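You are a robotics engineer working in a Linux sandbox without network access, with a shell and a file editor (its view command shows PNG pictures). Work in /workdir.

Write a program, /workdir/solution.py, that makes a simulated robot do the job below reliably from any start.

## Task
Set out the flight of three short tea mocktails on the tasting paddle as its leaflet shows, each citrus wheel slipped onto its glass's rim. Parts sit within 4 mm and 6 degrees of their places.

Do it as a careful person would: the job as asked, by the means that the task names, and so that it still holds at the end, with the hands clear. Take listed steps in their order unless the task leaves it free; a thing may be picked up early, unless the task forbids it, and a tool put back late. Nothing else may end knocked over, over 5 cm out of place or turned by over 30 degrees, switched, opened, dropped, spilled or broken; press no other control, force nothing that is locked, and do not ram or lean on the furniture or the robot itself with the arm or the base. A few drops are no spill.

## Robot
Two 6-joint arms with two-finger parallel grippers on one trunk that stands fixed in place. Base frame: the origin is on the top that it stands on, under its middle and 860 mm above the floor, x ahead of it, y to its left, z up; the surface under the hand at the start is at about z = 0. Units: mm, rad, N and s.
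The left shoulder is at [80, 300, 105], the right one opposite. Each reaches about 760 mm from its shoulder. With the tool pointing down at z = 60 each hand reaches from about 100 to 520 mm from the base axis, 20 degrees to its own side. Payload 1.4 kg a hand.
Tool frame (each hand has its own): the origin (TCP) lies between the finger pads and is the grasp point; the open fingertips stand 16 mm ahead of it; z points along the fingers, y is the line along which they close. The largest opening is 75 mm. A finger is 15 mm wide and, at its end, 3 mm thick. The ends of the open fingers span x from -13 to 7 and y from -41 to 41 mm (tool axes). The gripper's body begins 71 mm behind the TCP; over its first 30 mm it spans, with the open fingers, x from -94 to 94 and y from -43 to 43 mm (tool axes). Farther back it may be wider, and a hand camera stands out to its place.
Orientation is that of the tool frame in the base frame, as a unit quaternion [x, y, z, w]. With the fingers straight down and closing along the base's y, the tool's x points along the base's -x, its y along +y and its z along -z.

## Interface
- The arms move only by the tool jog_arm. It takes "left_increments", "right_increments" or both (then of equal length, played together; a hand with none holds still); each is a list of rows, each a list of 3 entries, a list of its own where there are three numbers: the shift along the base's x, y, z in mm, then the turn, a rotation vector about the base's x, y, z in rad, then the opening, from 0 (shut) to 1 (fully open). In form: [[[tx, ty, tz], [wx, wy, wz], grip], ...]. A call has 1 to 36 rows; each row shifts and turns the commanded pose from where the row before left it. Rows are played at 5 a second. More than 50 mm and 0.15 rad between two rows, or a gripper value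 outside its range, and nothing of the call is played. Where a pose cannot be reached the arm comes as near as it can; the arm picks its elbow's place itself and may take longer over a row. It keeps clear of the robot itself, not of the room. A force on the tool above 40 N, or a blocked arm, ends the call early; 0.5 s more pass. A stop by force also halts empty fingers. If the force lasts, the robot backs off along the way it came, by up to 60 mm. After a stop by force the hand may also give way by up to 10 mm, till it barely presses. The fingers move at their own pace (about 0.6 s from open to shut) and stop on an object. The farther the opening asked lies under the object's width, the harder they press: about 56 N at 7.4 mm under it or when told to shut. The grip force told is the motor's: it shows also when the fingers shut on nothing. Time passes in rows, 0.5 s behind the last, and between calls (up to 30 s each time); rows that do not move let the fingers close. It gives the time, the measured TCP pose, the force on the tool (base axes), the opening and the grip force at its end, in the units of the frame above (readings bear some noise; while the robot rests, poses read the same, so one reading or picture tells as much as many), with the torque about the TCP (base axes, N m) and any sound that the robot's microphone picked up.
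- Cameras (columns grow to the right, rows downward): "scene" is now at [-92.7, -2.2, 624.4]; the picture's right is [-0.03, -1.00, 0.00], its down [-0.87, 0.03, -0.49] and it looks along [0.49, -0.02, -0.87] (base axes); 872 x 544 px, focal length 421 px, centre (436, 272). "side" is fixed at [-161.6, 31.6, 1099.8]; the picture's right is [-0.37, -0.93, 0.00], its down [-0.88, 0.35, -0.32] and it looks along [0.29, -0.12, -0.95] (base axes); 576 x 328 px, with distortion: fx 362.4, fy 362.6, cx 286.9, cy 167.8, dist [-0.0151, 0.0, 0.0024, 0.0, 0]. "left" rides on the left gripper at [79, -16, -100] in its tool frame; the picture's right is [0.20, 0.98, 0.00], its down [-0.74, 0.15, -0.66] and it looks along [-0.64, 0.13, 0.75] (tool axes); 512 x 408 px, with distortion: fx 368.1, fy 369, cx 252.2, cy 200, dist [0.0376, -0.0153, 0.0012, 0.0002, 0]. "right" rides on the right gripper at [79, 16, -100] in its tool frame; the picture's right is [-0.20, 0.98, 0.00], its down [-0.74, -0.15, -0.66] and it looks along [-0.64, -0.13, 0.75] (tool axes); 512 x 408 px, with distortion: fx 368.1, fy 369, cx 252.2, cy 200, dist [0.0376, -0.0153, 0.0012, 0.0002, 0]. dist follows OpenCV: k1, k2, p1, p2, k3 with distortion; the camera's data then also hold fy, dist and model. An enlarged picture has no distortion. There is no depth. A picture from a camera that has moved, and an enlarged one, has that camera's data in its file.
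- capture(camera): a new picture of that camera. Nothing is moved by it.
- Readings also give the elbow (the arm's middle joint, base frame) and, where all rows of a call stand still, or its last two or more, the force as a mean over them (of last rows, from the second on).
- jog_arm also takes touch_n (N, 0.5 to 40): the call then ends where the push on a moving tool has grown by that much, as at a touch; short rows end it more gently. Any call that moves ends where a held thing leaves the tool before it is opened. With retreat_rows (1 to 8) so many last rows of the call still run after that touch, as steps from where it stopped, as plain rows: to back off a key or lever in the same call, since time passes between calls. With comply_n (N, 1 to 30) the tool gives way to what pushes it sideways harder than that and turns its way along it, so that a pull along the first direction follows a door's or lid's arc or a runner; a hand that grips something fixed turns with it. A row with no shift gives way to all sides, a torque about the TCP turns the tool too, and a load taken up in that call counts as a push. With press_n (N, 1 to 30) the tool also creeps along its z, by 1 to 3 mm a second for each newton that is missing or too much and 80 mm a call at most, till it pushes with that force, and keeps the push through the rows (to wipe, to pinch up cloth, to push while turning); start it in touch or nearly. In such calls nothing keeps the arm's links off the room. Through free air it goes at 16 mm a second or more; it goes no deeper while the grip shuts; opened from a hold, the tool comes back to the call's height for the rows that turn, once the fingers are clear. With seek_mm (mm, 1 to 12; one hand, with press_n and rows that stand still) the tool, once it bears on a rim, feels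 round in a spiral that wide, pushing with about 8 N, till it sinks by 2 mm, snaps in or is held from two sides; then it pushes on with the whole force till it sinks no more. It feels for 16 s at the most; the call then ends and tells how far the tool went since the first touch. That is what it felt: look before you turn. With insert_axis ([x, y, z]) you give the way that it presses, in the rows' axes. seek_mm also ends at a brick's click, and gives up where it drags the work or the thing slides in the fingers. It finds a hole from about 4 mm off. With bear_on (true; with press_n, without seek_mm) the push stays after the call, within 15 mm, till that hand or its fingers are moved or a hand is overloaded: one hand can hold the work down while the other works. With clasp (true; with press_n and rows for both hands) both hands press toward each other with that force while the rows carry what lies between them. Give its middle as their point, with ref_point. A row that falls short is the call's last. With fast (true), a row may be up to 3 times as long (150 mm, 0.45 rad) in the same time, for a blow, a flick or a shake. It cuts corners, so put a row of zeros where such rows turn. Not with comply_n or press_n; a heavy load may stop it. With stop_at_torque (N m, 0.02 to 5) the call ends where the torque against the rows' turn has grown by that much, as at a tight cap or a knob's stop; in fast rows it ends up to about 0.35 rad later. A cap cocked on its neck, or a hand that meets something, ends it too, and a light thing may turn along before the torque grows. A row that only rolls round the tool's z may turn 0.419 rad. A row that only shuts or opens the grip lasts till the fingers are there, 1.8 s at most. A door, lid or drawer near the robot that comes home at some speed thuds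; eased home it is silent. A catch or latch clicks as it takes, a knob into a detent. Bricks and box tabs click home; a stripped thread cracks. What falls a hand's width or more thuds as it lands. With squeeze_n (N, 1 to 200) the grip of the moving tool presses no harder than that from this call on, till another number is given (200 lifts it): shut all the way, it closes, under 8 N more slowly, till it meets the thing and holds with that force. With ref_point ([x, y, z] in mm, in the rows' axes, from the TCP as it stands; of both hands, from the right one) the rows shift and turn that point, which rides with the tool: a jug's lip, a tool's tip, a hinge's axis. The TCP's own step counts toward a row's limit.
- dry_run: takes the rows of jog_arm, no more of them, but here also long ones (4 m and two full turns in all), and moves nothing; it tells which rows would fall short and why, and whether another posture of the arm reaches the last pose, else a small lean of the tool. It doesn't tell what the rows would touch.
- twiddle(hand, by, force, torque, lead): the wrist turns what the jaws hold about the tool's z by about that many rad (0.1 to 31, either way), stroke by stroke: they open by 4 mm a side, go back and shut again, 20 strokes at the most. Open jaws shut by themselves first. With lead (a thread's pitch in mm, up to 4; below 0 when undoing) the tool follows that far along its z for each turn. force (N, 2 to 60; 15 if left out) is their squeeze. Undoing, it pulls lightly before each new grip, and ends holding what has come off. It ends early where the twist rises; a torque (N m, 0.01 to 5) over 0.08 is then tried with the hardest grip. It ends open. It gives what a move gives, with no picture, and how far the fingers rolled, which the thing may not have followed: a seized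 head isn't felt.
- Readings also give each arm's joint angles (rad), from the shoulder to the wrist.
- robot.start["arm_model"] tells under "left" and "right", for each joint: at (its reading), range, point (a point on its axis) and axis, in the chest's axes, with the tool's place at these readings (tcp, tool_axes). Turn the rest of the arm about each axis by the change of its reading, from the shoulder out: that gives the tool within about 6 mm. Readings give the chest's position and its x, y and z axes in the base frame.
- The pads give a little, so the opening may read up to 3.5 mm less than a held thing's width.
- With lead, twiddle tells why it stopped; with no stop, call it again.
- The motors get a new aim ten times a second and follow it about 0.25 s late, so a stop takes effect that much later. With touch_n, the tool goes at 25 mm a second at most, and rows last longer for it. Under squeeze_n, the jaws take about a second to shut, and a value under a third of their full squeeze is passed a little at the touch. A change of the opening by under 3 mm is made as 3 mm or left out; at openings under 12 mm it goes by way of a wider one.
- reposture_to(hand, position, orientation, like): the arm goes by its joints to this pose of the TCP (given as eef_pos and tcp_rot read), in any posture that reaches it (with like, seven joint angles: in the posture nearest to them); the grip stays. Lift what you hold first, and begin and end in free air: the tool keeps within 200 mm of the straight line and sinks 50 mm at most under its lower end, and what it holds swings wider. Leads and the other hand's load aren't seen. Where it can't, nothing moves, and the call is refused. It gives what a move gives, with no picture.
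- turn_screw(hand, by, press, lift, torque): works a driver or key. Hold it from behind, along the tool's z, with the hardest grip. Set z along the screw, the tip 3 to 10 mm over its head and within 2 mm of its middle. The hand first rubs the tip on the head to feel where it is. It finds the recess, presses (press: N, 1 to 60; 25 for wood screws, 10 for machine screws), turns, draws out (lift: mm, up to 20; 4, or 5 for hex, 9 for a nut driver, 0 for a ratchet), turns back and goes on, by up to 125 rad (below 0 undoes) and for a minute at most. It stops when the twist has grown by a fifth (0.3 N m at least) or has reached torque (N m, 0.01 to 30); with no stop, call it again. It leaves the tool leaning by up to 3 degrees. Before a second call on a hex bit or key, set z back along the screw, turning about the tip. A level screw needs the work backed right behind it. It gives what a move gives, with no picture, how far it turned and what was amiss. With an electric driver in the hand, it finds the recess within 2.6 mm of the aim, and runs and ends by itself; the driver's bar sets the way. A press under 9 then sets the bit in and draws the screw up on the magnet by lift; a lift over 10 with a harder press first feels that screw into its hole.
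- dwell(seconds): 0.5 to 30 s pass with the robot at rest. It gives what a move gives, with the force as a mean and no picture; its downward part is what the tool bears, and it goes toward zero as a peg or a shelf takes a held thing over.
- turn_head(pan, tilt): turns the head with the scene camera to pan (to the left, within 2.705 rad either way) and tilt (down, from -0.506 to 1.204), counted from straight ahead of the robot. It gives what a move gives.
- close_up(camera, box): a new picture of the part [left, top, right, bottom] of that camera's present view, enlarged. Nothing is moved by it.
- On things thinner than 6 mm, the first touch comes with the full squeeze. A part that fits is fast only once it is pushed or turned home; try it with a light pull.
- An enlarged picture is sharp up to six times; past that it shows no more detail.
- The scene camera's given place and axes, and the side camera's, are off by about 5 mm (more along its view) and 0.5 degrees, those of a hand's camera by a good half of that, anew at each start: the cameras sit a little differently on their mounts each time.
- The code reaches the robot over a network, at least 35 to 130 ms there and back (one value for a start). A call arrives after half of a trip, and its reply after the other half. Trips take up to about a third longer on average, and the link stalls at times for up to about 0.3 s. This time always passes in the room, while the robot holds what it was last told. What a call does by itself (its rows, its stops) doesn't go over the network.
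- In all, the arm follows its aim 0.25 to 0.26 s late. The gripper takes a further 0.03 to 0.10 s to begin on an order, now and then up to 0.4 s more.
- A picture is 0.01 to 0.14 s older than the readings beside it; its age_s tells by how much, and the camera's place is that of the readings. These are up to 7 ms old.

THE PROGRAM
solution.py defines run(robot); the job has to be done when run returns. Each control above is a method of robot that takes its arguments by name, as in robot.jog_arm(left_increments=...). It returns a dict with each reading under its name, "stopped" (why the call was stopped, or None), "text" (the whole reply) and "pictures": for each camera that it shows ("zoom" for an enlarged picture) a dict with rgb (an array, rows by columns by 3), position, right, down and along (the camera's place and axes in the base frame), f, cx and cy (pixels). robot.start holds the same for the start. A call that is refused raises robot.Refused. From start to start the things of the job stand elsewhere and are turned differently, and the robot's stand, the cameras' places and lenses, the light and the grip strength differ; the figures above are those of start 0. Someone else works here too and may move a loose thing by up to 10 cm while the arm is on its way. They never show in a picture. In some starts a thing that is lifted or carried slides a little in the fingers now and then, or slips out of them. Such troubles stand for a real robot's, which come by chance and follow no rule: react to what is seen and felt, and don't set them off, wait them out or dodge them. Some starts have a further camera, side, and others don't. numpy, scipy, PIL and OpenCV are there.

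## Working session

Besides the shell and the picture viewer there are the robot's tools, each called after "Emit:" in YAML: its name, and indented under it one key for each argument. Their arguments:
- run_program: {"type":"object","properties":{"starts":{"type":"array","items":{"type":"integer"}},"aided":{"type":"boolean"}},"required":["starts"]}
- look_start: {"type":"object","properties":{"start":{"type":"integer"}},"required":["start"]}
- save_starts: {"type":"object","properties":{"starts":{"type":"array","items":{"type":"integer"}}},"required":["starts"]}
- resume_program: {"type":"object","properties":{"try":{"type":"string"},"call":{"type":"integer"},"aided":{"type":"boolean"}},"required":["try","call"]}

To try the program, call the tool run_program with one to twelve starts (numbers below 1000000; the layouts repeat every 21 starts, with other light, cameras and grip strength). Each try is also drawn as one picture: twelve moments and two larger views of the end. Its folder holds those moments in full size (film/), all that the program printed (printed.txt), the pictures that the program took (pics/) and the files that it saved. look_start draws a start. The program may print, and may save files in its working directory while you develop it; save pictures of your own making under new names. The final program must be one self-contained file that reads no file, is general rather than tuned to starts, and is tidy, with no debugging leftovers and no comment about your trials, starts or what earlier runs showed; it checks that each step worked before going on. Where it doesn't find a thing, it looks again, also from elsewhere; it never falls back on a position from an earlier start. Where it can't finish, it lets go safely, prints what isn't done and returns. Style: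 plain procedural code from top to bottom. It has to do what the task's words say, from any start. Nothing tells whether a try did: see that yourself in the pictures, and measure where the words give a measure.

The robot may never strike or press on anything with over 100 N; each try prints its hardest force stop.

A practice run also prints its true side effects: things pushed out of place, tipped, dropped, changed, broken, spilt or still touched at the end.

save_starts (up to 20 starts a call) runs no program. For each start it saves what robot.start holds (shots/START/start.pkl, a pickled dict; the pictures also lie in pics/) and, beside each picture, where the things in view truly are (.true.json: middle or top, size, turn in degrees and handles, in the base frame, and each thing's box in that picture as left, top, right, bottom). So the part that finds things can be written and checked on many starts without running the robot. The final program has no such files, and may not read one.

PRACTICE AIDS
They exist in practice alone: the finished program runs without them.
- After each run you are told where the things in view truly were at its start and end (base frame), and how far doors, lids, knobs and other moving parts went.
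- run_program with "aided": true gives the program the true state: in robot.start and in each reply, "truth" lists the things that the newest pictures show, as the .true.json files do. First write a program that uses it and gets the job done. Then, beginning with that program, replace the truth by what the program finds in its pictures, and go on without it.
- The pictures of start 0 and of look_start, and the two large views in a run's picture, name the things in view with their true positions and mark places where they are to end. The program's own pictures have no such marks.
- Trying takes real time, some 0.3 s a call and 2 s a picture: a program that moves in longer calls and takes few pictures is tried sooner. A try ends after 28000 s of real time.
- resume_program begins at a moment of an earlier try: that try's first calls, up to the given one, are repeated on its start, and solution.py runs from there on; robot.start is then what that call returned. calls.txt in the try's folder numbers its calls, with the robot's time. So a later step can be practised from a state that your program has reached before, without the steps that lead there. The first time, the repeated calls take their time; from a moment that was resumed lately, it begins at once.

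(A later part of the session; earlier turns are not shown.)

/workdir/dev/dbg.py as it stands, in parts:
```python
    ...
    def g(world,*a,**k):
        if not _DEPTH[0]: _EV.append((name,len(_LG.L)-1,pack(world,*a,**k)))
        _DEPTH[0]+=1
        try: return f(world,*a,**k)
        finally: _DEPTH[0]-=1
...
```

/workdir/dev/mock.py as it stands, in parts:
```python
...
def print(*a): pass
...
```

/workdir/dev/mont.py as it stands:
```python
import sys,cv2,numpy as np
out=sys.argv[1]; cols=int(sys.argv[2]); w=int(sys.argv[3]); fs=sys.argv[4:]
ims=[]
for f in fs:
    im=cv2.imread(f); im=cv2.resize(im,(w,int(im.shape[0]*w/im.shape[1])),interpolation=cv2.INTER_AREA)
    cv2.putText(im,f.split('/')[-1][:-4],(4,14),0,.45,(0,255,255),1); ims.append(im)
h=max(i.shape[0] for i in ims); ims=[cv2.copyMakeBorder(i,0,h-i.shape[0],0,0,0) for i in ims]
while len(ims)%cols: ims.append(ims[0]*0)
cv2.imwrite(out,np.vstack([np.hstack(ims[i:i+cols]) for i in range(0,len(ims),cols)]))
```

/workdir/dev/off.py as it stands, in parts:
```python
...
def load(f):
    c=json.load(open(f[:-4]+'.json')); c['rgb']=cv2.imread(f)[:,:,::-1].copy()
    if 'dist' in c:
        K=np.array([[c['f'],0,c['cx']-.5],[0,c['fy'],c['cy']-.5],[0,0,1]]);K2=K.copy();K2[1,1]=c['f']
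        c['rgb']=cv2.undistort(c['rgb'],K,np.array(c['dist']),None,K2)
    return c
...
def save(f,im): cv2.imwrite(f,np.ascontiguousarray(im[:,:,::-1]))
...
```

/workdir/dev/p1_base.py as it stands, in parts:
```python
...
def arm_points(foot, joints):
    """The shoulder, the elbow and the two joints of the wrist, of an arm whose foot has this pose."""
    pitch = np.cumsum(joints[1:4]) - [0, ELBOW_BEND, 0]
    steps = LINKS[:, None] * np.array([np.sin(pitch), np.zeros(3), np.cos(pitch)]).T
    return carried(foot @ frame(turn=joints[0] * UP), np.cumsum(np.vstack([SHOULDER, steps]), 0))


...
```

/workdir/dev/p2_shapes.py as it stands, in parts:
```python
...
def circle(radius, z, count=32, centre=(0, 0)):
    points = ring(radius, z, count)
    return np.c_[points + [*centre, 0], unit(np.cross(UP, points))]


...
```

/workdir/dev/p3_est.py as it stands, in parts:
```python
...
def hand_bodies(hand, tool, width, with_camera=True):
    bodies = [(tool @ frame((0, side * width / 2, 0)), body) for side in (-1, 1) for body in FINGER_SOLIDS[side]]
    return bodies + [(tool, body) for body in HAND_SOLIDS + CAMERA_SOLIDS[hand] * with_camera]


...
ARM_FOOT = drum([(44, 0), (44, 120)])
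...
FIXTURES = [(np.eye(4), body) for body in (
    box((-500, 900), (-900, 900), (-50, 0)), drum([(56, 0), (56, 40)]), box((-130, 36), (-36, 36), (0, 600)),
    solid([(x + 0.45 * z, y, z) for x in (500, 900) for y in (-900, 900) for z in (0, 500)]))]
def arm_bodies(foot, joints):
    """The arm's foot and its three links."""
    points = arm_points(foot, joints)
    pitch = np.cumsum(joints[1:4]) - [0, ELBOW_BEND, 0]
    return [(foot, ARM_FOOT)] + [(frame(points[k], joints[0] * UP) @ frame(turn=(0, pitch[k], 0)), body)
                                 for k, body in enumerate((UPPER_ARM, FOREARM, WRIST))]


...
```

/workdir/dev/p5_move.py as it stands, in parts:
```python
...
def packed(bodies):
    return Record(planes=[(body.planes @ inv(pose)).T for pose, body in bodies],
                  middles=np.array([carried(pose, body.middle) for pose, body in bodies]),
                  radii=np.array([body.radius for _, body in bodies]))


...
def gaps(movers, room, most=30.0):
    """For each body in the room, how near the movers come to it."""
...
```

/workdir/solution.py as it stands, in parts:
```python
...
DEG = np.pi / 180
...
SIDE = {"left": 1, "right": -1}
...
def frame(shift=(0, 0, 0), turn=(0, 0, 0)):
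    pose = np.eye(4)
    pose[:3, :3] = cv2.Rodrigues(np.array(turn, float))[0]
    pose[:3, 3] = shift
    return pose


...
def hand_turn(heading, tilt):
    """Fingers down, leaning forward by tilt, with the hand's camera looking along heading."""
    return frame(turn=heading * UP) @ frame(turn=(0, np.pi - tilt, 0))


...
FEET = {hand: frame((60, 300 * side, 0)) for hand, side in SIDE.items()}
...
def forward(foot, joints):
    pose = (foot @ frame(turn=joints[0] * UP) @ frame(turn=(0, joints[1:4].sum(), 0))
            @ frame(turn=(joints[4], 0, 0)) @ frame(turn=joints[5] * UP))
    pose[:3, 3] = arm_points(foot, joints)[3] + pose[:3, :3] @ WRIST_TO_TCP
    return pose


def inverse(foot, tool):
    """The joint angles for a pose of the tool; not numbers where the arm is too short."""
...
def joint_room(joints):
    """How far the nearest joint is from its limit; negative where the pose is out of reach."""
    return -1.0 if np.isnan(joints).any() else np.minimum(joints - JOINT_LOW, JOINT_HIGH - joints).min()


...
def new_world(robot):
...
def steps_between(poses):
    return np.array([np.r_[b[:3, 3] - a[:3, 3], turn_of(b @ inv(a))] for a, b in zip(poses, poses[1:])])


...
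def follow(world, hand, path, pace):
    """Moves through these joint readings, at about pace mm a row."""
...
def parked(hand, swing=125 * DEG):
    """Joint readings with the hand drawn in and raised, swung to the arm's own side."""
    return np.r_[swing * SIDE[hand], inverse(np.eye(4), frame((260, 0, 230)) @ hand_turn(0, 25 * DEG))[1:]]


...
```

```bash
cd /workdir; python3 - <<'EOF'
import pickle
L=pickle.load(open('runs/015_start2/log.pkl','rb'))
for i in (27,28,30): print(i,len(L[i][1]['left_increments']),L[i][2]['stopped'],L[i][2]['text'][:900],'\n')
print(L[28][2].keys())
EOF
grep -n "dry_run" dev/*.py | head; ls -la --time-style=full-iso runs/015_start0/solution.py runs/015_start0/film.png runs/015_start2/film.png runs/015_start0/pics | head -8
```

```text
27 36 None t: 80.0
left_eef_pos: [432.5, 422.3, 219.8]
left_tcp_rot: [-0.261, 0.936, 0.05, 0.233]
left_ft_force: [-5.6, -1.4, -3.8]
left_torque: [-0.03, 0.04, -0.04]
left_width: 60.1
left_grasp_force: 0.0
left_joint angles: [-0.307, 0.253, 0.0, 1.182, 1.234, 1.651, 0.216]
left_elbow: [142.0, 326.0, 361.0]
right_eef_pos: [-89.8, -510.9, 229.7]
right_tcp_rot: [0.863, 0.457, -0.188, 0.105]
right_ft_force: [-0.5, -1.9, 2.3]
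right_torque: [0.04, -0.04, 0.06]
right_width: 74.9
right_grasp_force: 0.1
right_joint angles: [-2.199, -0.202, 0.0, 1.595, 1.314, 1.548, -0.026]
right_elbow: [79.9, -273.0, 363.9]
left joints allow a turn about the tool's z of: [2.269, -1.92]
chest position: [-0.1, -0.1, 104.8]
chest axes: [[1.0, 0.0, 0.0], [0.0, 1.0, 0.0], [0.0, 0.0, 1.0]]
head pan, tilt: [0.002, 1.07] 

28 35 None t: 87.1
left_eef_pos: [145.4, -199.6, 163.9]
left_tcp_rot: [0.435, 0.86, -0.157, 0.214]
left_ft_force: [-1.0, 6.7, -2.0]
left_torque: [0.04, 0.07, -0.1]
left_width: 60.1
left_grasp_force: 0.0
left_joint angles: [1.417, 0.67, 0.0, 0.81, 1.147, 1.731, 0.44]
left_elbow: [87.9, 118.0, 312.0]
left hand out of reach, approached as far as the arm can: row 32 (row 32: the arm would meet the other arm; short by 24.0 mm and 0.035 rad)
right_eef_pos: [-89.9, -510.8, 229.7]
right_tcp_rot: [0.863, 0.457, -0.189, 0.106]
right_ft_force: [-0.5, -2.1, 1.5]
right_torque: [0.06, -0.06, 0.04]
right_width: 74.9
right_grasp_force: 0.1
right_joint angles: [-2.199, -0.202, 0.0, 1.595, 1.314, 1.548, -0.026]
right_elbow: [79.9, -273.0, 363.9]
left joints allow a turn about the tool's z of: [0.0, -1.571]
chest position: [-0.1, -0.1, 104.8]
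chest axes: [[1.0, 0.0, 0.0], [0.0, 1.0, 0.0], [0.0, 0.0, 1.0]]
head pan, t 

30 9 None t: 88.5
left_eef_pos: [145.7, -201.0, 164.3]
left_tcp_rot: [0.435, 0.86, -0.157, 0.217]
left_ft_force: [-1.9, 9.9, -4.7]
left_torque: [0.0, 0.02, -0.06]
left_width: 60.1
left_grasp_force: 0.1
left_joint angles: [1.419, 0.675, 0.0, 0.801, 1.147, 1.737, 0.438]
left_elbow: [88.0, 117.2, 311.1]
left hand out of reach, approached as far as the arm can: row 3 (row 3: the arm would meet the other arm; short by 16.0 mm and 0.052 rad)
right_eef_pos: [-89.9, -510.8, 229.7]
right_tcp_rot: [0.863, 0.456, -0.189, 0.105]
right_ft_force: [0.1, -0.3, 1.1]
right_torque: [0.05, -0.07, 0.04]
right_width: 74.9
right_grasp_force: 0.1
right_joint angles: [-2.199, -0.202, 0.0, 1.595, 1.314, 1.548, -0.026]
right_elbow: [79.9, -273.0, 363.9]
left joints allow a turn about the tool's z of: [0.0, -1.571]
chest position: [-0.1, -0.1, 104.8]
chest axes: [[1.0, 0.0, 0.0], [0.0, 1.0, 0.0], [0.0, 0.0, 1.0]]
head pan, t 

dict_keys(['stopped', 'text', 't', 'left_eef_pos', 'left_tcp_rot', 'left_ft_force', 'left_torque', 'left_width', 'left_grasp_force', 'left_joint angles', 'left_elbow', 'left hand out of reach, approached as far as the arm can', 'right_eef_pos', 'right_tcp_rot', 'right_ft_force', 'right_torque', 'right_width', 'right_grasp_force', 'right_joint angles', 'right_elbow', "left joints allow a turn about the tool's z of", 'chest position', 'chest axes', 'head pan, tilt', 'truth', 'pictures'])
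-rw-r--r-- 1 agent agent 1558689 1970-01-01 00:00:00.000000000 +0000 runs/015_start0/film.png
-rw-r--r-- 1 agent agent   58472 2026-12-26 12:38:27.004213177 +0000 runs/015_start0/solution.py
-rw-r--r-- 1 agent agent 1587652 1970-01-01 00:00:00.000000000 +0000 runs/015_start2/film.png

runs/015_start0/pics:
total 85876
drwxr-xr-x 2 agent agent  20480 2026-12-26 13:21:07.841727751 +0000 .
drwxr-xr-x 4 agent agent   4096 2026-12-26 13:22:17.079095661 +0000 ..
```

```bash
cd /workdir; ls runs/015_start2/film | head -20; python3 dev/ov.py 015_start0 2 760 $(python3 -c "
import pickle
L=pickle.load(open('runs/015_start0/log.pkl','rb'));I=[i for i,l in enumerate(L) if i and l[2].get('pictures')]
print(*[str(i)+'n' for i in [I[-1]]+[j for j in I if 698<j<712][1:]])")
```

```text
00_0s.png
01_13s.png
02_24s.png
03_42s.png
04_60s.png
05_80s.png
06_92s.png
07_103s.png
08_116s.png
09_129s.png
10_143s.png
11_154s.png
```

View /workdir/tmp/a.png

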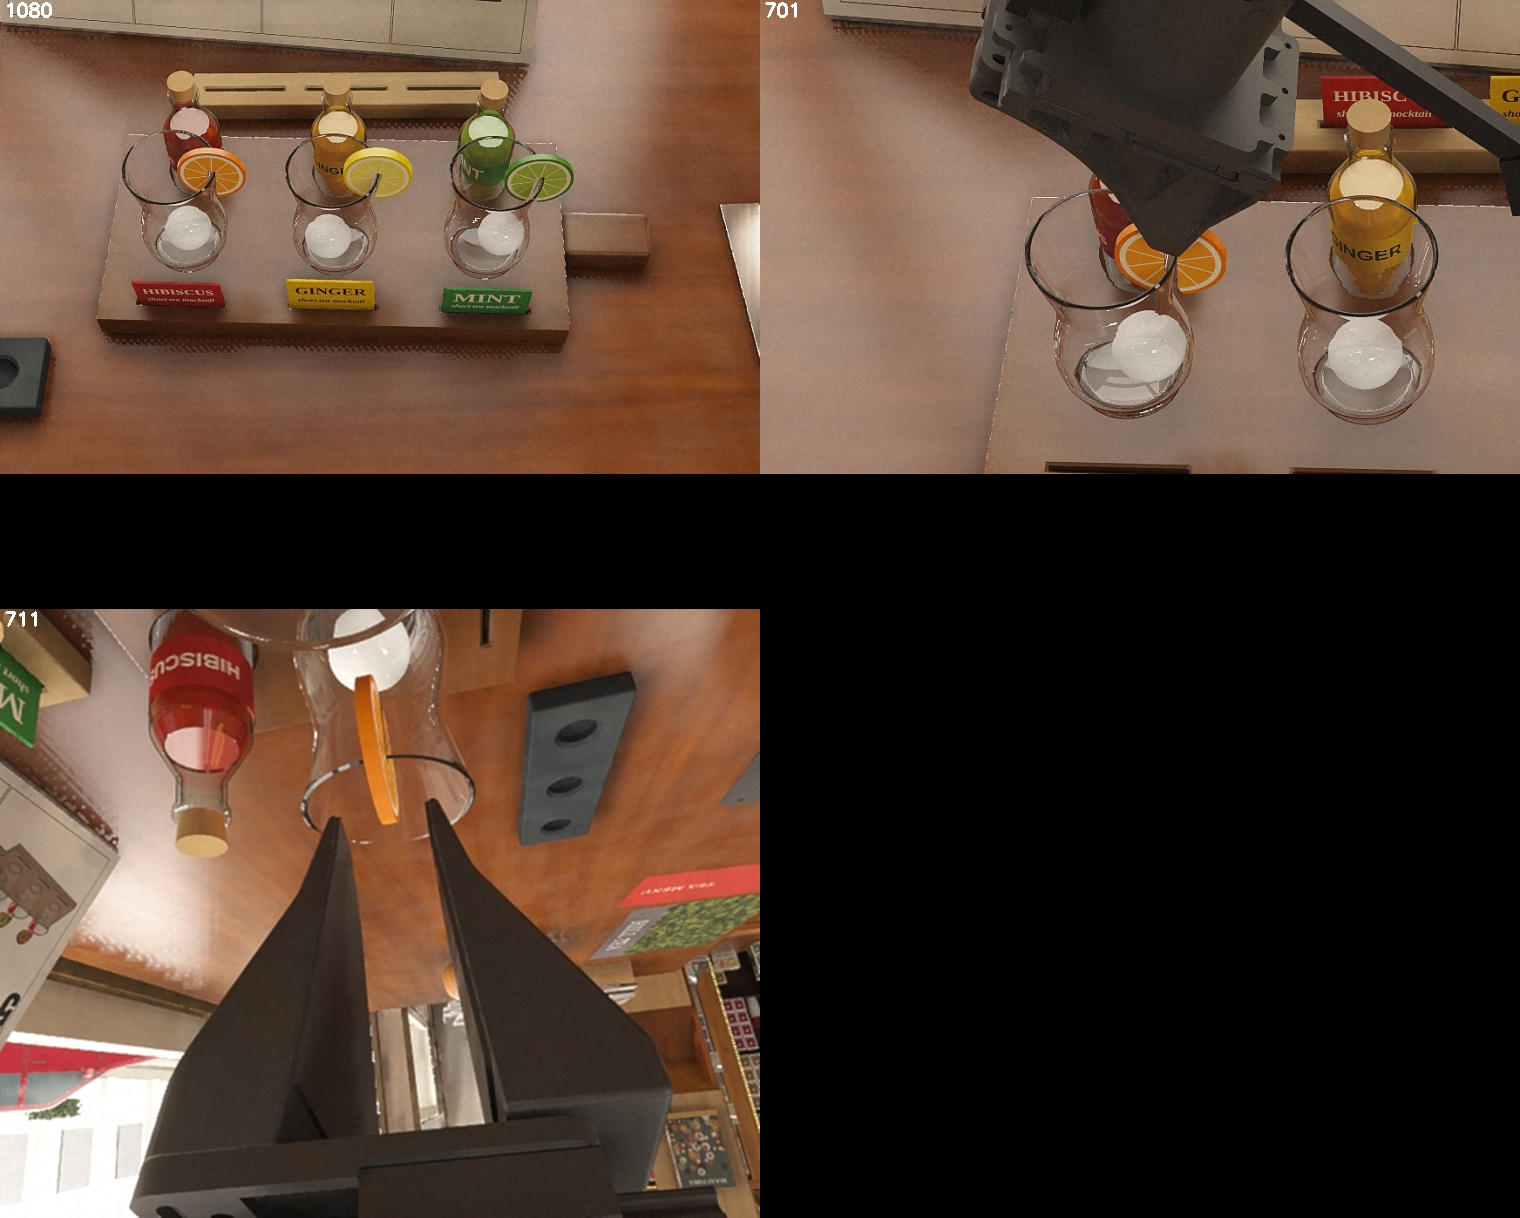

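```bash
cd /workdir; for r in runs/01[1-5]*; do echo $r $(stat -c '%y' $r/solution.py | cut -c12-19) $(stat -c '%y' $r/pics | cut -c12-19) $(stat -c '%y' $r | cut -c12-19) birth $(stat -c '%w' $r | cut -c12-19) $(stat -c '%w' $r/film.png | cut -c12-19) calls $(wc -l < $r/calls.txt) pics $(ls $r/pics/*.png | wc -l) $(tail -1 $r/calls.txt); done; stat -c '%n %w %y %z' runs/015_start0/pics/0[0-9]0_*.png runs/015_start0/pics/1[0-9]0_*.png runs/015_start0/log.txt runs/015_start2/log.txt| cut -c1-150 | head -24; ps aux | head -20
```

```text
runs/011_start0 11:29:51 11:39:33 11:40:15 birth 11:29:51 11:40:15 calls 154 pics 74 154 450.2 s jog_arm
runs/012_start0 11:44:25 11:47:42 11:48:19 birth 11:44:25 11:48:19 calls 55 pics 20 55 121.3 s jog_arm
runs/013_start0 11:49:46 11:53:12 11:53:54 birth 11:49:46 11:53:54 calls 52 pics 18 52 132.3 s close_up
runs/014_start0 12:05:13 12:25:05 12:28:33 birth 12:05:13 12:25:59 calls 480 pics 100 480 618.4 s close_up
runs/015_start0 12:38:27 13:21:07 13:22:17 birth 12:38:26 13:22:16 calls 1080 pics 199 1080 1262.1 s close_up
runs/015_start2 12:38:27 12:41:37 12:42:37 birth 12:38:27 12:42:37 calls 113 pics 17 113 153.6 s jog_arm
runs/015_start0/pics/000_left.png 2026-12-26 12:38:27.686619558 +0000 1970-01-01 00:00:00.000000000 +0000 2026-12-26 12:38:27.686723591 +0000
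runs/015_start0/pics/000_right.png 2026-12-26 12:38:27.686268122 +0000 1970-01-01 00:00:00.000000000 +0000 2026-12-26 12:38:27.686391459 +0000
runs/015_start0/pics/000_scene.png 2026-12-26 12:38:27.679213745 +0000 1970-01-01 00:00:00.000000000 +0000 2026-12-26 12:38:27.685588132 +0000
runs/015_start0/pics/000_side.png 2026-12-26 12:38:27.687014139 +0000 1970-01-01 00:00:00.000000000 +0000 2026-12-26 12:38:27.687121733 +0000
runs/015_start0/pics/030_zoom.png 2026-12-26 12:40:11.315209091 +0000 1970-01-01 00:00:00.000000000 +0000 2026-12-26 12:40:11.319389102 +0000
runs/015_start0/pics/050_zoom.png 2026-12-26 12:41:10.427206436 +0000 1970-01-01 00:00:00.000000000 +0000 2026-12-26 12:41:10.434612498 +0000
runs/015_start0/pics/160_zoom.png 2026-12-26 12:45:15.883195413 +0000 1970-01-01 00:00:00.000000000 +0000 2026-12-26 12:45:15.889637493 +0000
runs/015_start0/pics/170_zoom.png 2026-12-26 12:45:36.171194502 +0000 1970-01-01 00:00:00.000000000 +0000 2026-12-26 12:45:36.176478292 +0000
runs/015_start0/log.txt 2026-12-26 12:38:28.479213709 +0000 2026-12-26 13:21:06.179098845 +0000 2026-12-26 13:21:06.179098845 +0000
runs/015_start2/log.txt 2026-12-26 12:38:28.807213694 +0000 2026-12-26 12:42:21.715203234 +0000 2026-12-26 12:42:21.715203234 +0000
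USER       PID %CPU %MEM    VSZ   RSS TTY      STAT START   TIME COMMAND
root         1  0.3  0.3  65276 13192 ?        S<Ll 10:04   0:39 /process_api --firecracker-init --addr 0.0.0.0:2024 --max-ws-buffer-size 32768 --block-local-connections --log-vsock-port 5002 --control-vsock-port 5001 --listen-vsock-port 2024 --tcp-readiness-only --auth-required
root         2  0.0  0.0      0     0 ?        S    10:04   0:00 [kthreadd]
root         3  0.0  0.0      0     0 ?        S    10:04   0:00 [pool_workqueue_release]
root         4  0.0  0.0      0     0 ?        I<   10:04   0:00 [kworker/R-rcu_gp]
root         5  0.0  0.0      0     0 ?        I<   10:04   0:00 [kworker/R-sync_wq]
root         6  0.0  0.0      0     0 ?        I<   10:04   0:00 [kworker/R-kvfree_rcu_reclaim]
root         7  0.0  0.0      0     0 ?        I<   10:04   0:00 [kworker/R-slub_flushwq]
root         8  0.0  0.0      0     0 ?        I<   10:04   0:00 [kworker/R-netns]
root        10  0.0  0.0      0     0 ?        I<   10:04   0:00 [kworker/0:0H-kblockd]
root        13  0.0  0.0      0     0 ?        I<   10:04   0:00 [kworker/R-mm_percpu_wq]
root        14  0.0  0.0      0     0 ?        S    10:04   0:00 [ksoftirqd/0]
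root        15  0.0  0.0      0     0 ?        I    10:04   0:00 [rcu_preempt]
root        16  0.0  0.0      0     0 ?        S    10:04   0:00 [rcu_exp_par_gp_kthread_worker/0]
root        17  0.0  0.0      0     0 ?        S    10:04   0:00 [rcu_exp_gp_kthread_worker]
root        18  0.0  0.0      0     0 ?        S    10:04   0:00 [migration/0]
root        19  0.0  0.0      0     0 ?        I<   10:04   0:00 [kworker/R-vmap_drain]
root        20  0.0  0.0      0     0 ?        I<   10:04   0:00 [kworker/R-vmap_drain_helpers]
root        21  0.0  0.0      0     0 ?        S    10:04   0:00 [cpuhp/0]
root        22  0.0  0.0      0     0 ?        S    10:04   0:00 [cpuhp/1]
```

```bash
cd /workdir; cat > dev/tm.py <<'EOF'
import sys,glob,os,pickle,numpy as np,subprocess
for run in sys.argv[1:]:
    run=glob.glob('runs/%s*'%run)[0];L=pickle.load(open(run+'/log.pkl','rb'))
    fs=[f for f in sorted(glob.glob(run+'/pics/*.png'),key=lambda f:int(os.path.basename(f).split('_')[0])) if '/000_' not in f]
    I=[i for i,l in enumerate(L) if i and l[2].get('pictures')];T=[os.stat(f).st_ctime for f in fs];A=[];b=[]
    for k in range(1,len(I)):
        seg=L[I[k-1]+1:I[k]+1];rows=sum(len(l[1].get('left_increments',l[1].get('right_increments',[]))) for l in seg);cam=seg[-1][1]['camera']
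        A.append([len(seg)-1,rows,cam=='scene',cam!='scene']);b.append(T[k]-T[k-1])
    A=np.array(A,float);b=np.array(b);x=np.linalg.lstsq(A,b,rcond=None)[0];print(run,'per call,row,scene,hand',x.round(2),'totals',A.sum(0),(x*A.sum(0)).round(),'sum',b.sum().round(),'resid',(A@x-b).std().round(1))
EOF
python3 dev/tm.py 015_start0 015_start2 014 011
```

```text
runs/015_start0 per call,row,scene,hand [1.58 0.34 2.56 0.85] totals [ 882. 2574.   66.  128.] [1395.  864.  169.  109.] sum 2537.0 resid 5.2
runs/015_start2 per call,row,scene,hand [0.76 0.3  2.81 1.36] totals [ 56. 345.   3.   9.] [ 42. 102.   8.  12.] sum 166.0 resid 0.7
runs/014_start0 per call,row,scene,hand [1.34 0.34 2.49 2.49] totals [ 381. 1261.   32.   63.] [510. 427.  80. 157.] sum 1173.0 resid 5.2
runs/011_start0 per call,row,scene,hand [0.06 0.22 2.68 2.77] totals [  79. 1645.    3.   66.] [  5. 367.   8. 183.] sum 563.0 resid 1.5
```

```bash
cd /workdir; python3 dev/mont.py tmp/a.png 4 390 $(for s in 1 2 3 4 5 6 7 8 9 10 11 12 13 14 15 16 17 18 19 0; do echo shots/$s/pics/*scene.png; done)
```

```text
(no output)
```

View /workdir/tmp/a.png

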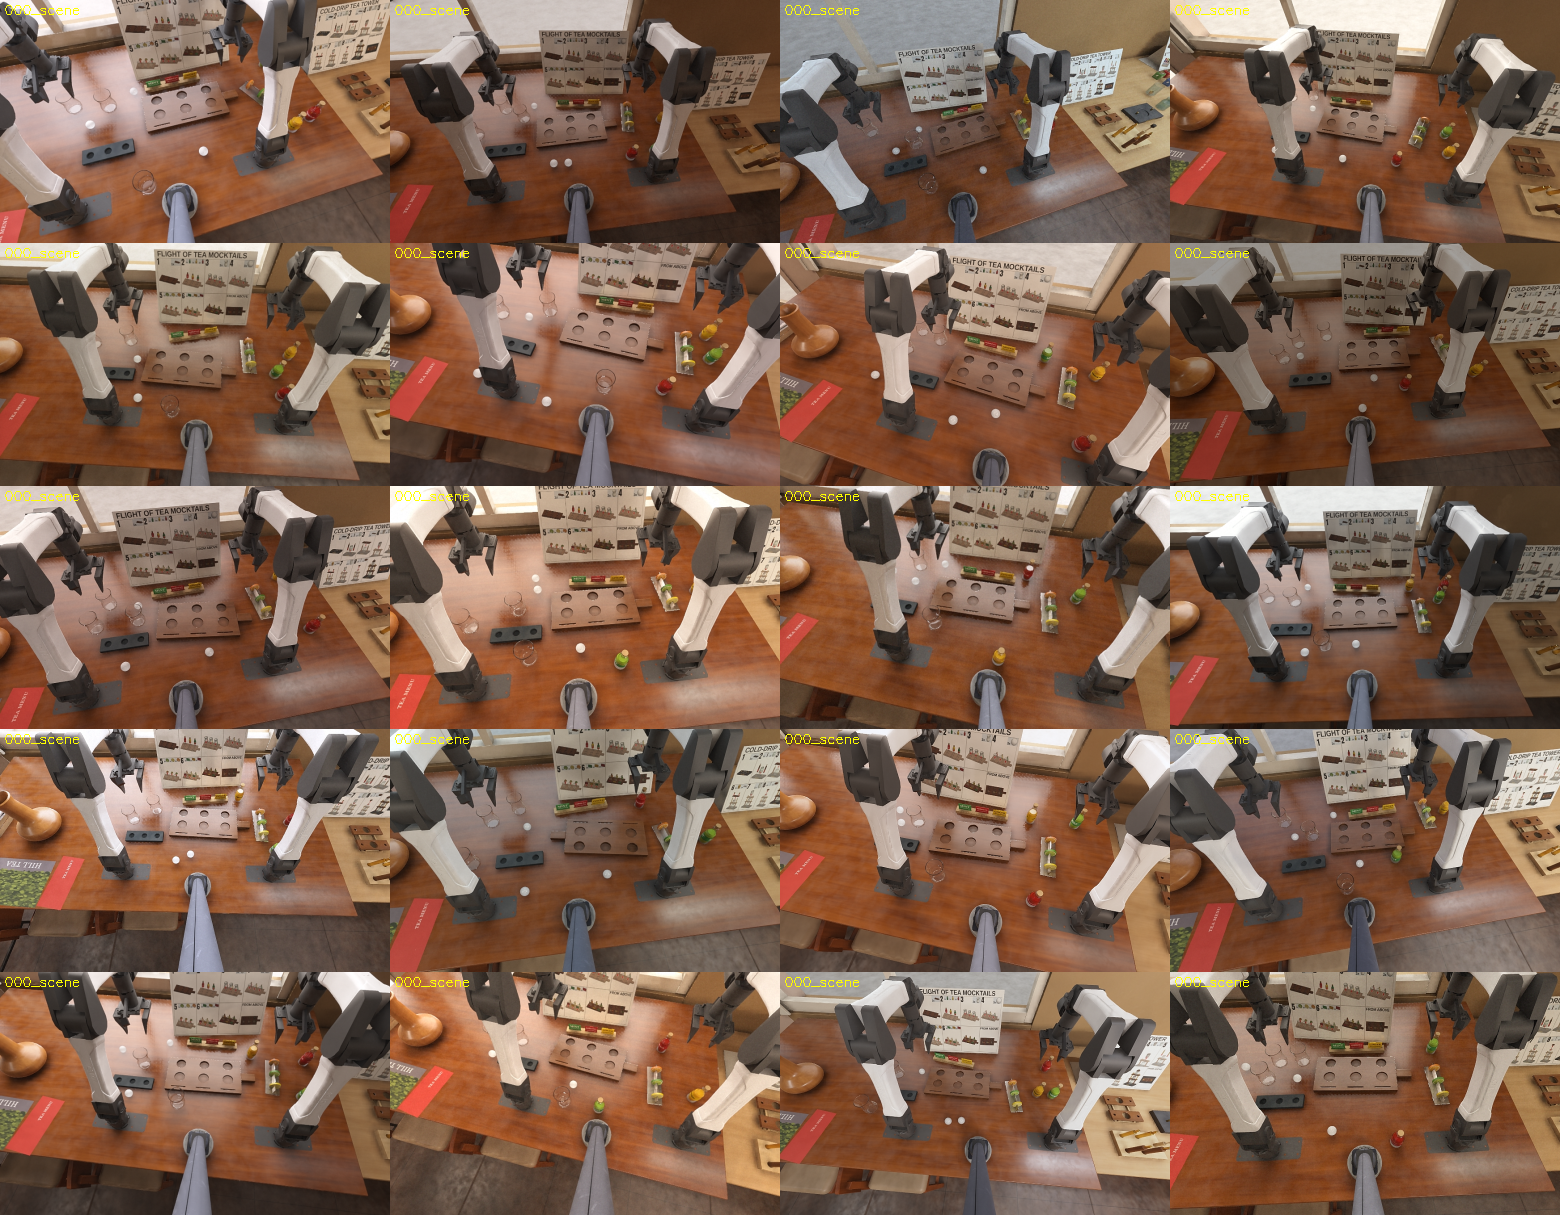

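```bash
cd /workdir; cat > dev/e8.py <<'EOF'

def run(robot):
    import pickle
    w=new_world(robot);rng=np.random.default_rng(1);out=[]
    P=lambda h:np.array([125*DEG*SIDE[h],.3,.75,1.45,0,0])
    follow(w,'right',[parked('right',0),parked('right'),P('right')],28.)
    follow(w,'left',[parked('left',0),parked('left',-.6)],28.)
    q0=w.arms['left'].joints;F=FEET['left'];n=0
    while n<420:
        k=n%3
        if k==0: p=np.r_[rng.uniform((60,-330),(260,-120)),rng.uniform(20,200)]
        elif k==1: p=np.r_[rng.uniform((20,-160),(160,160)),rng.uniform(20,200)]
        else: a=rng.uniform(-1.8,1.5);r=rng.uniform(70,190);p=np.r_[60+r*np.cos(a),300+r*np.sin(a),rng.uniform(20,200)]
        q=inverse(F,frame(p)@hand_turn(rng.uniform(-np.pi,np.pi),rng.uniform(-15,48)*DEG))
        if joint_room(q)<.02: continue
        n+=1;Q=q0+np.outer(1-(1-np.arange(25)/24)**2,q-q0)
        st=steps_between([forward(F,j) for j in Q])
        try: r=robot.dry_run(left_increments=[[s[:3].tolist(),s[3:].tolist(),.8] for s in st])
        except robot.Refused as e: print('refused',e);continue
        out.append((k,Q,{a:b for a,b in r.items() if a!='pictures'}))
    pickle.dump((out,w.arms['right'].joints),open('probe.pkl','wb'))
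    robot.turn_head(pan=0.0,tilt=1.07);follow(w,'left',[parked('left'),P('left')],28.);robot.capture(camera='scene')
EOF
cat dev/p[0-9]_*.py dev/e8.py > solution.py
```

```text
(no output)
```

Emit:
run_program:
  starts: [7]

```text
start 7: the program ran to its end; ended at 59 s after 425 calls; force stops 0; side effects: none; picture: runs/016_start7/film.png
truly, at the start (base frame, mm): tasting paddle middle [304.0, 45.0, 9.0], turned -94.0 degrees; small tulip glass middle [343.0, 436.0, 45.0], turned -83.0 degrees; ice ball middle [167.0, 19.0, 15.0], turned 43.0 degrees; orange wheel middle [405.0, -224.0, 27.0], turned -95.0 degrees; red mocktail flask middle [138.0, -249.0, 49.0], turned 16.0 degrees; red name card middle [452.0, 104.0, 26.0], turned -93.0 degrees; small tulip glass middle [425.0, 321.0, 45.0], turned -96.0 degrees; ice ball middle [193.0, 499.0, 15.0], turned -131.0 degrees; lemon wheel middle [290.0, -213.0, 27.0], turned -95.0 degrees; yellow mocktail flask middle [417.0, -316.0, 49.0], turned 60.0 degrees; yellow name card middle [448.0, 28.0, 26.0], turned -93.0 degrees; small tulip glass middle [457.0, 419.0, 45.0], turned 82.0 degrees; ice ball middle [107.0, 150.0, 15.0], turned 135.0 degrees; lime wheel middle [347.0, -218.0, 27.0], turned -95.0 degrees; green mocktail flask middle [456.0, -125.0, 49.0], turned 154.0 degrees; green name card middle [456.0, 180.0, 26.0], turned -93.0 degrees
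truly, at the end (base frame, mm): tasting paddle middle [304.0, 45.0, 9.0], turned -94.0 degrees; small tulip glass middle [343.0, 436.0, 45.0], turned -83.0 degrees; ice ball middle [167.0, 19.0, 15.0], turned 43.0 degrees; orange wheel middle [405.0, -224.0, 27.0], turned -95.0 degrees; red mocktail flask middle [138.0, -249.0, 49.0], turned 16.0 degrees; red name card middle [452.0, 104.0, 26.0], turned -93.0 degrees; small tulip glass middle [425.0, 321.0, 45.0], turned -96.0 degrees; ice ball middle [193.0, 499.0, 15.0], turned -131.0 degrees; lemon wheel middle [290.0, -213.0, 27.0], turned -95.0 degrees; yellow mocktail flask middle [417.0, -316.0, 49.0], turned 60.0 degrees; yellow name card middle [448.0, 28.0, 26.0], turned -93.0 degrees; small tulip glass middle [457.0, 419.0, 45.0], turned 82.0 degrees; ice ball middle [107.0, 150.0, 15.0], turned 135.0 degrees; lime wheel middle [347.0, -218.0, 27.0], turned -95.0 degrees; green mocktail flask middle [456.0, -125.0, 49.0], turned 154.0 degrees; green name card middle [456.0, 180.0, 26.0], turned -93.0 degrees
```

```bash
cd /workdir; python3 - <<'EOF'
import pickle,re,collections
O,qr=pickle.load(open('runs/016_start7/probe.pkl','rb'));print(qr)
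seen=set();C=collections.Counter()
for k,Q,r in O:
    t=re.sub(r'[-\d.]+','#',r['text']);t=re.sub(r'(#, )+','',t)
    why=tuple(sorted(set(re.findall(r'row #: ([^;)]*)',t))));C[k,why]+=1
    if why not in seen: seen.add(why);print(list(r.keys()),r['text'][:500],'\n')
print(C)
EOF
```

```text
[-2.18277676e+00  2.93783480e-01  7.56922802e-01  1.43929956e+00
  2.10767494e-03  7.02649181e-03]
['stopped', 'text', 'every row is in reach'] every row is in reach 

['stopped', 'text', 'left hand would fall short'] left hand would fall short: row 20, 21, 22 (row 20: the arm would meet the robot's body; short by 8.0 mm and 0.0 rad; no clear posture reaches the last pose from here) 

['stopped', 'text', 'left hand would fall short'] left hand would fall short: row 19, 20, 21, 22 (row 19: the arm would meet the other arm; short by 5.0 mm and 0.0 rad; no clear posture reaches the last pose from here) 

Counter({(0, ()): 118, (1, ()): 108, (2, ()): 95, (2, ("the arm would meet the robot's body",)): 45, (1, ("the arm would meet the robot's body",)): 32, (0, ("the arm would meet the robot's body",)): 21, (0, ('the arm would meet the other arm',)): 1})
```

```bash
cd /workdir; cat > tmp/p1.py <<'EOF'
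exec(open('/workdir/dev/off.py').read());import re
O,qr=pickle.load(open('runs/016_start7/probe.pkl','rb'));F=FEET['left']
room={'pole':packed(FIXTURES[1:3]),'ofoot':packed([(FEET['right'],ARM_FOOT)]),'oarm':packed(arm_bodies(FEET['right'],qr)[1:2])}
def G(q):
    links=arm_bodies(F,q);hb=hand_bodies('left',forward(F,q),60);parts={'fing':hb[:6],'body':hb[6:8],'cam':hb[8:],'wrist':links[3:],'fore':links[2:3]}
    R=dict(room,foot=packed(links[:1]),upper=packed(links[1:2]))
    return {(a,b):gaps(m,r,150.).min() for a,m in parts.items() for b,r in R.items() if (a,b)!=('fore','upper')}
bad=[];good=[]
for k,Q,r in O:
    m=re.search(r'\(row (\d+): ([^;]*); short by ([\d.]+)',r['text'])
    if m: i=int(m[1]);bad.append((k,m[2][-9:],float(m[3]),G(Q[i]),G(Q[i-1]),forward(F,Q[i])[:3,3],Q[i]))
    else: good.append(G(Q[-1]))
keys=list(good[0]);low={k:min(g[k] for g in good+[b[4] for b in bad]) for k in keys}
print({k:round(v) for k,v in low.items() if v<100})
for b in bad[::3]:
    ks=sorted(keys,key=lambda k:b[3][k])[:3];print(b[0],b[1],b[2],b[5].round(),[('%s-%s'%k,round(b[3][k])) for k in ks])
print('worst', sorted([round(min(b[3].values())) for b in bad])[-12:])
EOF
export OMP_NUM_THREADS=1; python3 tmp/p1.py
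```

```text
{('fing', 'pole'): -36, ('fing', 'ofoot'): -3, ('fing', 'oarm'): 15, ('fing', 'foot'): 12, ('fing', 'upper'): 1, ('body', 'pole'): -36, ('body', 'ofoot'): -1, ('body', 'oarm'): 18, ('body', 'foot'): 19, ('body', 'upper'): 3, ('cam', 'pole'): -36, ('cam', 'ofoot'): 25, ('cam', 'oarm'): 38, ('cam', 'foot'): 5, ('cam', 'upper'): -12, ('wrist', 'pole'): -36, ('wrist', 'ofoot'): 50, ('wrist', 'oarm'): 65, ('wrist', 'foot'): 41, ('wrist', 'upper'): 32, ('fore', 'pole'): -35, ('fore', 'oarm'): 96, ('fore', 'foot'): 84}
0 ot's body 8.0 [  84. -153.   58.] [('fore-pole', 11), ('fing-ofoot', 22), ('body-ofoot', 34)]
0 ot's body 7.0 [ 114. -190.   68.] [('fing-ofoot', 12), ('fore-pole', 15), ('body-ofoot', 29)]
2 ot's body 9.0 [175. 356.  88.] [('fing-upper', 5), ('fing-foot', 16), ('body-upper', 27)]
2 ot's body 3.0 [127. 212.  99.] [('fing-upper', 7), ('fing-foot', 17), ('body-upper', 28)]
2 ot's body 5.0 [185. 265.  83.] [('fing-upper', 6), ('fing-foot', 20), ('body-upper', 23)]
2 ot's body 14.0 [126. 206.  74.] [('fing-upper', 1), ('fing-foot', 11), ('body-upper', 17)]
0 ot's body 6.0 [  74. -187.   56.] [('fore-pole', 18), ('wrist-pole', 29), ('fing-ofoot', 35)]
1 ot's body 4.0 [50. 65. 50.] [('body-pole', -19), ('wrist-pole', -18), ('fing-pole', -15)]
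1 ot's body 3.0 [118.   4. 108.] [('fing-pole', -36), ('body-pole', -27), ('wrist-pole', -20)]
2 ot's body 4.0 [167. 301.  99.] [('fing-upper', 8), ('fing-foot', 15), ('body-upper', 24)]
2 ot's body 5.0 [105. 393. 121.] [('fing-upper', 10), ('fing-foot', 23), ('body-upper', 39)]
2 ot's body 7.0 [153. 299.  99.] [('fing-upper', 2), ('fing-foot', 16), ('body-upper', 27)]
2 ot's body 3.0 [152. 256.  90.] [('fing-upper', 1), ('fing-foot', 9), ('body-upper', 13)]
0 ot's body 14.0 [ 106. -225.   66.] [('fing-ofoot', -5), ('fore-pole', -3), ('body-ofoot', 19)]
0 ot's body 11.0 [  94. -184.   57.] [('fore-pole', 27), ('fing-ofoot', 28), ('cam-ofoot', 31)]
2 ot's body 7.0 [172. 241.  57.] [('fing-upper', 3), ('body-upper', 14), ('fing-foot', 20)]
1 ot's body 4.0 [ 36. -22. 168.] [('wrist-pole', -36), ('fing-pole', -36), ('body-pole', -36)]
2 ot's body 4.0 [211. 380.  42.] [('cam-upper', 1), ('cam-foot', 10), ('fing-upper', 82)]
0 ot's body 7.0 [  81. -171.   44.] [('fore-pole', 10), ('fing-ofoot', 14), ('body-ofoot', 21)]
1 ot's body 13.0 [108.  29.  57.] [('body-pole', -29), ('fing-pole', -28), ('wrist-pole', -6)]
0 ot's body 6.0 [  93. -158.   64.] [('fore-pole', -5), ('cam-pole', 1), ('wrist-pole', 27)]
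1 ot's body 4.0 [ 49.  64. 132.] [('body-pole', -36), ('fing-pole', -35), ('wrist-pole', -32)]
1 ot's body 5.0 [77.  4. 68.] [('cam-pole', -36), ('fing-pole', 19), ('body-pole', 35)]
2 ot's body 5.0 [114. 206.  93.] [('fing-upper', 7), ('fing-foot', 15), ('body-upper', 23)]
1 ot's body 5.0 [67. 47. 74.] [('wrist-pole', -36), ('body-pole', -28), ('fore-pole', -24)]
0 ot's body 13.0 [ 127. -213.   55.] [('fore-pole', 39), ('fing-ofoot', 39), ('body-ofoot', 41)]
2 ot's body 4.0 [154. 430. 127.] [('cam-upper', -1), ('cam-foot', 33), ('fing-upper', 71)]
0 ot's body 5.0 [ 119. -162.   34.] [('fore-pole', 32), ('fing-ofoot', 50), ('body-ofoot', 59)]
2 ot's body 3.0 [198. 355.  39.] [('cam-upper', 3), ('cam-foot', 5), ('fing-upper', 41)]
2 ot's body 4.0 [169. 249.  87.] [('fing-upper', 6), ('fing-foot', 15), ('body-foot', 28)]
1 ot's body 5.0 [ 80. -69. 106.] [('cam-pole', -36), ('fore-pole', 1), ('wrist-pole', 6)]
0 ot's body 9.0 [ 118. -181.   64.] [('fing-ofoot', 15), ('fore-pole', 16), ('cam-pole', 25)]
2 ot's body 10.0 [ 79. 200.  73.] [('fing-upper', -1), ('cam-upper', 4), ('body-upper', 8)]
worst [12, 12, 12, 15, 15, 16, 17, 18, 27, 31, 32, 39]
```

```bash
cd /workdir; cat > tmp/p2.py <<'EOF'
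exec(open('/workdir/dev/off.py').read());import re
O,qr=pickle.load(open('runs/016_start7/probe.pkl','rb'));F=FEET['left']
im=np.full((700,1400,3),255,'u1')
def draw(q,col):
    P=np.vstack([arm_points(F,q),forward(F,q)[:3,3]])
    cv2.polylines(im,[np.c_[350-P[:,1],500-P[:,0]*2].astype('i4')],0,col,1,16);cv2.polylines(im,[np.c_[1050-P[:,1],650-P[:,2]*1.5].astype('i4')],0,col,1,16)
for k,Q,r in O:
    m=re.search(r'\(row (\d+): ([^;]*); short by ([\d.]+)',r['text'])
    if k==0 and not m: draw(Q[-1],(0,200,0))
for k,Q,r in O:
    m=re.search(r'\(row (\d+): ([^;]*); short by ([\d.]+)',r['text'])
    if k==0 and m: draw(Q[int(m[1])],(255,0,0));q=Q[int(m[1])];print(arm_points(F,q)[1:].round().tolist(),forward(F,q)[:3,3].round(),q)
cv2.circle(im,(350,500),4,(0,0,0),-1);save('tmp/a.png',im)
EOF
export OMP_NUM_THREADS=1; python3 tmp/p2.py
```

```text
[[81.0, 84.0, 280.0], [105.0, -167.0, 301.0], [105.0, -172.0, 228.0]] [  84. -153.   58.] [-1.48  0.84  0.88  1.34 -0.06 -0.69]
[[84.0, 85.0, 281.0], [112.0, -164.0, 311.0], [114.0, -185.0, 241.0]] [ 114. -190.   68.] [-1.46  0.84  0.85  1.16  0.03  0.1 ]
[[64.0, 129.0, 322.0], [70.0, -123.0, 311.0], [70.0, -147.0, 241.0]] [  80. -164.   70.] [-1.55  0.61  1.25  0.96 -0.18 -0.48]
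[[67.0, 63.0, 255.0], [73.0, -189.0, 266.0], [73.0, -189.0, 192.0]] [ 154. -184.   40.] [-1.54  0.97  0.8   1.38 -0.75 -1.56]
[[78.0, 162.0, 340.0], [108.0, -79.0, 270.0], [113.0, -121.0, 210.0]] [  74. -187.   56.] [-1.44  0.47  1.62  0.44  0.42  0.52]
[[75.0, 172.0, 346.0], [103.0, -69.0, 278.0], [109.0, -113.0, 219.0]] [ 102. -180.   60.] [-1.45  0.42  1.66  0.41  0.13  0.16]
[[102.0, 112.0, 305.0], [155.0, -130.0, 259.0], [161.0, -155.0, 190.0]] [  89. -204.   41.] [-1.35  0.71  1.28  0.79  0.72  1.04]
[[74.0, 90.0, 288.0], [91.0, -161.0, 299.0], [93.0, -197.0, 234.0]] [ 122. -240.   70.] [-1.5   0.8   0.97  0.87 -0.27 -0.43]
[[70.0, 84.0, 281.0], [81.0, -168.0, 302.0], [82.0, -196.0, 234.0]] [ 106. -225.   66.] [-1.53  0.84  0.89  1.02 -0.28 -0.57]
[[64.0, 179.0, 349.0], [71.0, -60.0, 267.0], [72.0, -91.0, 201.0]] [  79. -124.   32.] [-1.54  0.39  1.75  0.55 -0.07 -0.15]
[[97.0, 80.0, 274.0], [139.0, -168.0, 296.0], [139.0, -170.0, 222.0]] [  94. -184.   57.] [-1.4   0.88  0.85  1.39  0.02 -1.62]
[[78.0, 85.0, 282.0], [98.0, -163.0, 326.0], [102.0, -206.0, 267.0]] [ 120. -268.  107.] [-1.49  0.84  0.8   0.88 -0.12 -0.17]
[[77.0, 118.0, 313.0], [101.0, -132.0, 285.0], [103.0, -151.0, 214.0]] [  81. -171.   44.] [-1.48  0.67  1.26  0.95  0.34  0.88]
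[[66.0, 93.0, 291.0], [74.0, -159.0, 291.0], [74.0, -166.0, 217.0]] [ 102. -169.   47.] [-1.54  0.79  1.03  1.24 -0.42 -1.31]
[[65.0, 146.0, 332.0], [74.0, -104.0, 302.0], [75.0, -132.0, 234.0]] [  93. -158.   64.] [-1.54  0.53  1.4   0.83 -0.23 -0.52]
[[101.0, 85.0, 279.0], [148.0, -162.0, 284.0], [152.0, -182.0, 213.0]] [ 109. -212.   49.] [-1.38  0.85  0.94  1.08  0.51  1.03]
[[102.0, 126.0, 316.0], [160.0, -116.0, 274.0], [168.0, -152.0, 210.0]] [ 127. -213.   55.] [-1.34  0.65  1.33  0.64  0.49  0.63]
[[89.0, 95.0, 292.0], [124.0, -154.0, 275.0], [126.0, -166.0, 202.0]] [ 119. -155.   31.] [-1.43  0.79  1.09  1.1  -0.07 -0.39]
[[106.0, 65.0, 251.0], [154.0, -182.0, 275.0], [154.0, -183.0, 201.0]] [ 119. -162.   34.] [-1.38  0.98  0.73  1.41 -0.01 -0.82]
[[62.0, 101.0, 299.0], [65.0, -151.0, 308.0], [65.0, -186.0, 243.0]] [  95. -231.   79.] [-1.56  0.74  1.03  0.87 -0.3  -0.5 ]
[[74.0, 76.0, 273.0], [89.0, -175.0, 269.0], [89.0, -167.0, 196.0]] [  90. -167.   24.] [-1.51  0.88  0.94  1.43 -0.24 -2.01]
[[87.0, 82.0, 278.0], [117.0, -167.0, 308.0], [119.0, -184.0, 236.0]] [ 118. -181.   64.] [-1.45  0.86  0.83  1.21 -0.03 -0.11]
```

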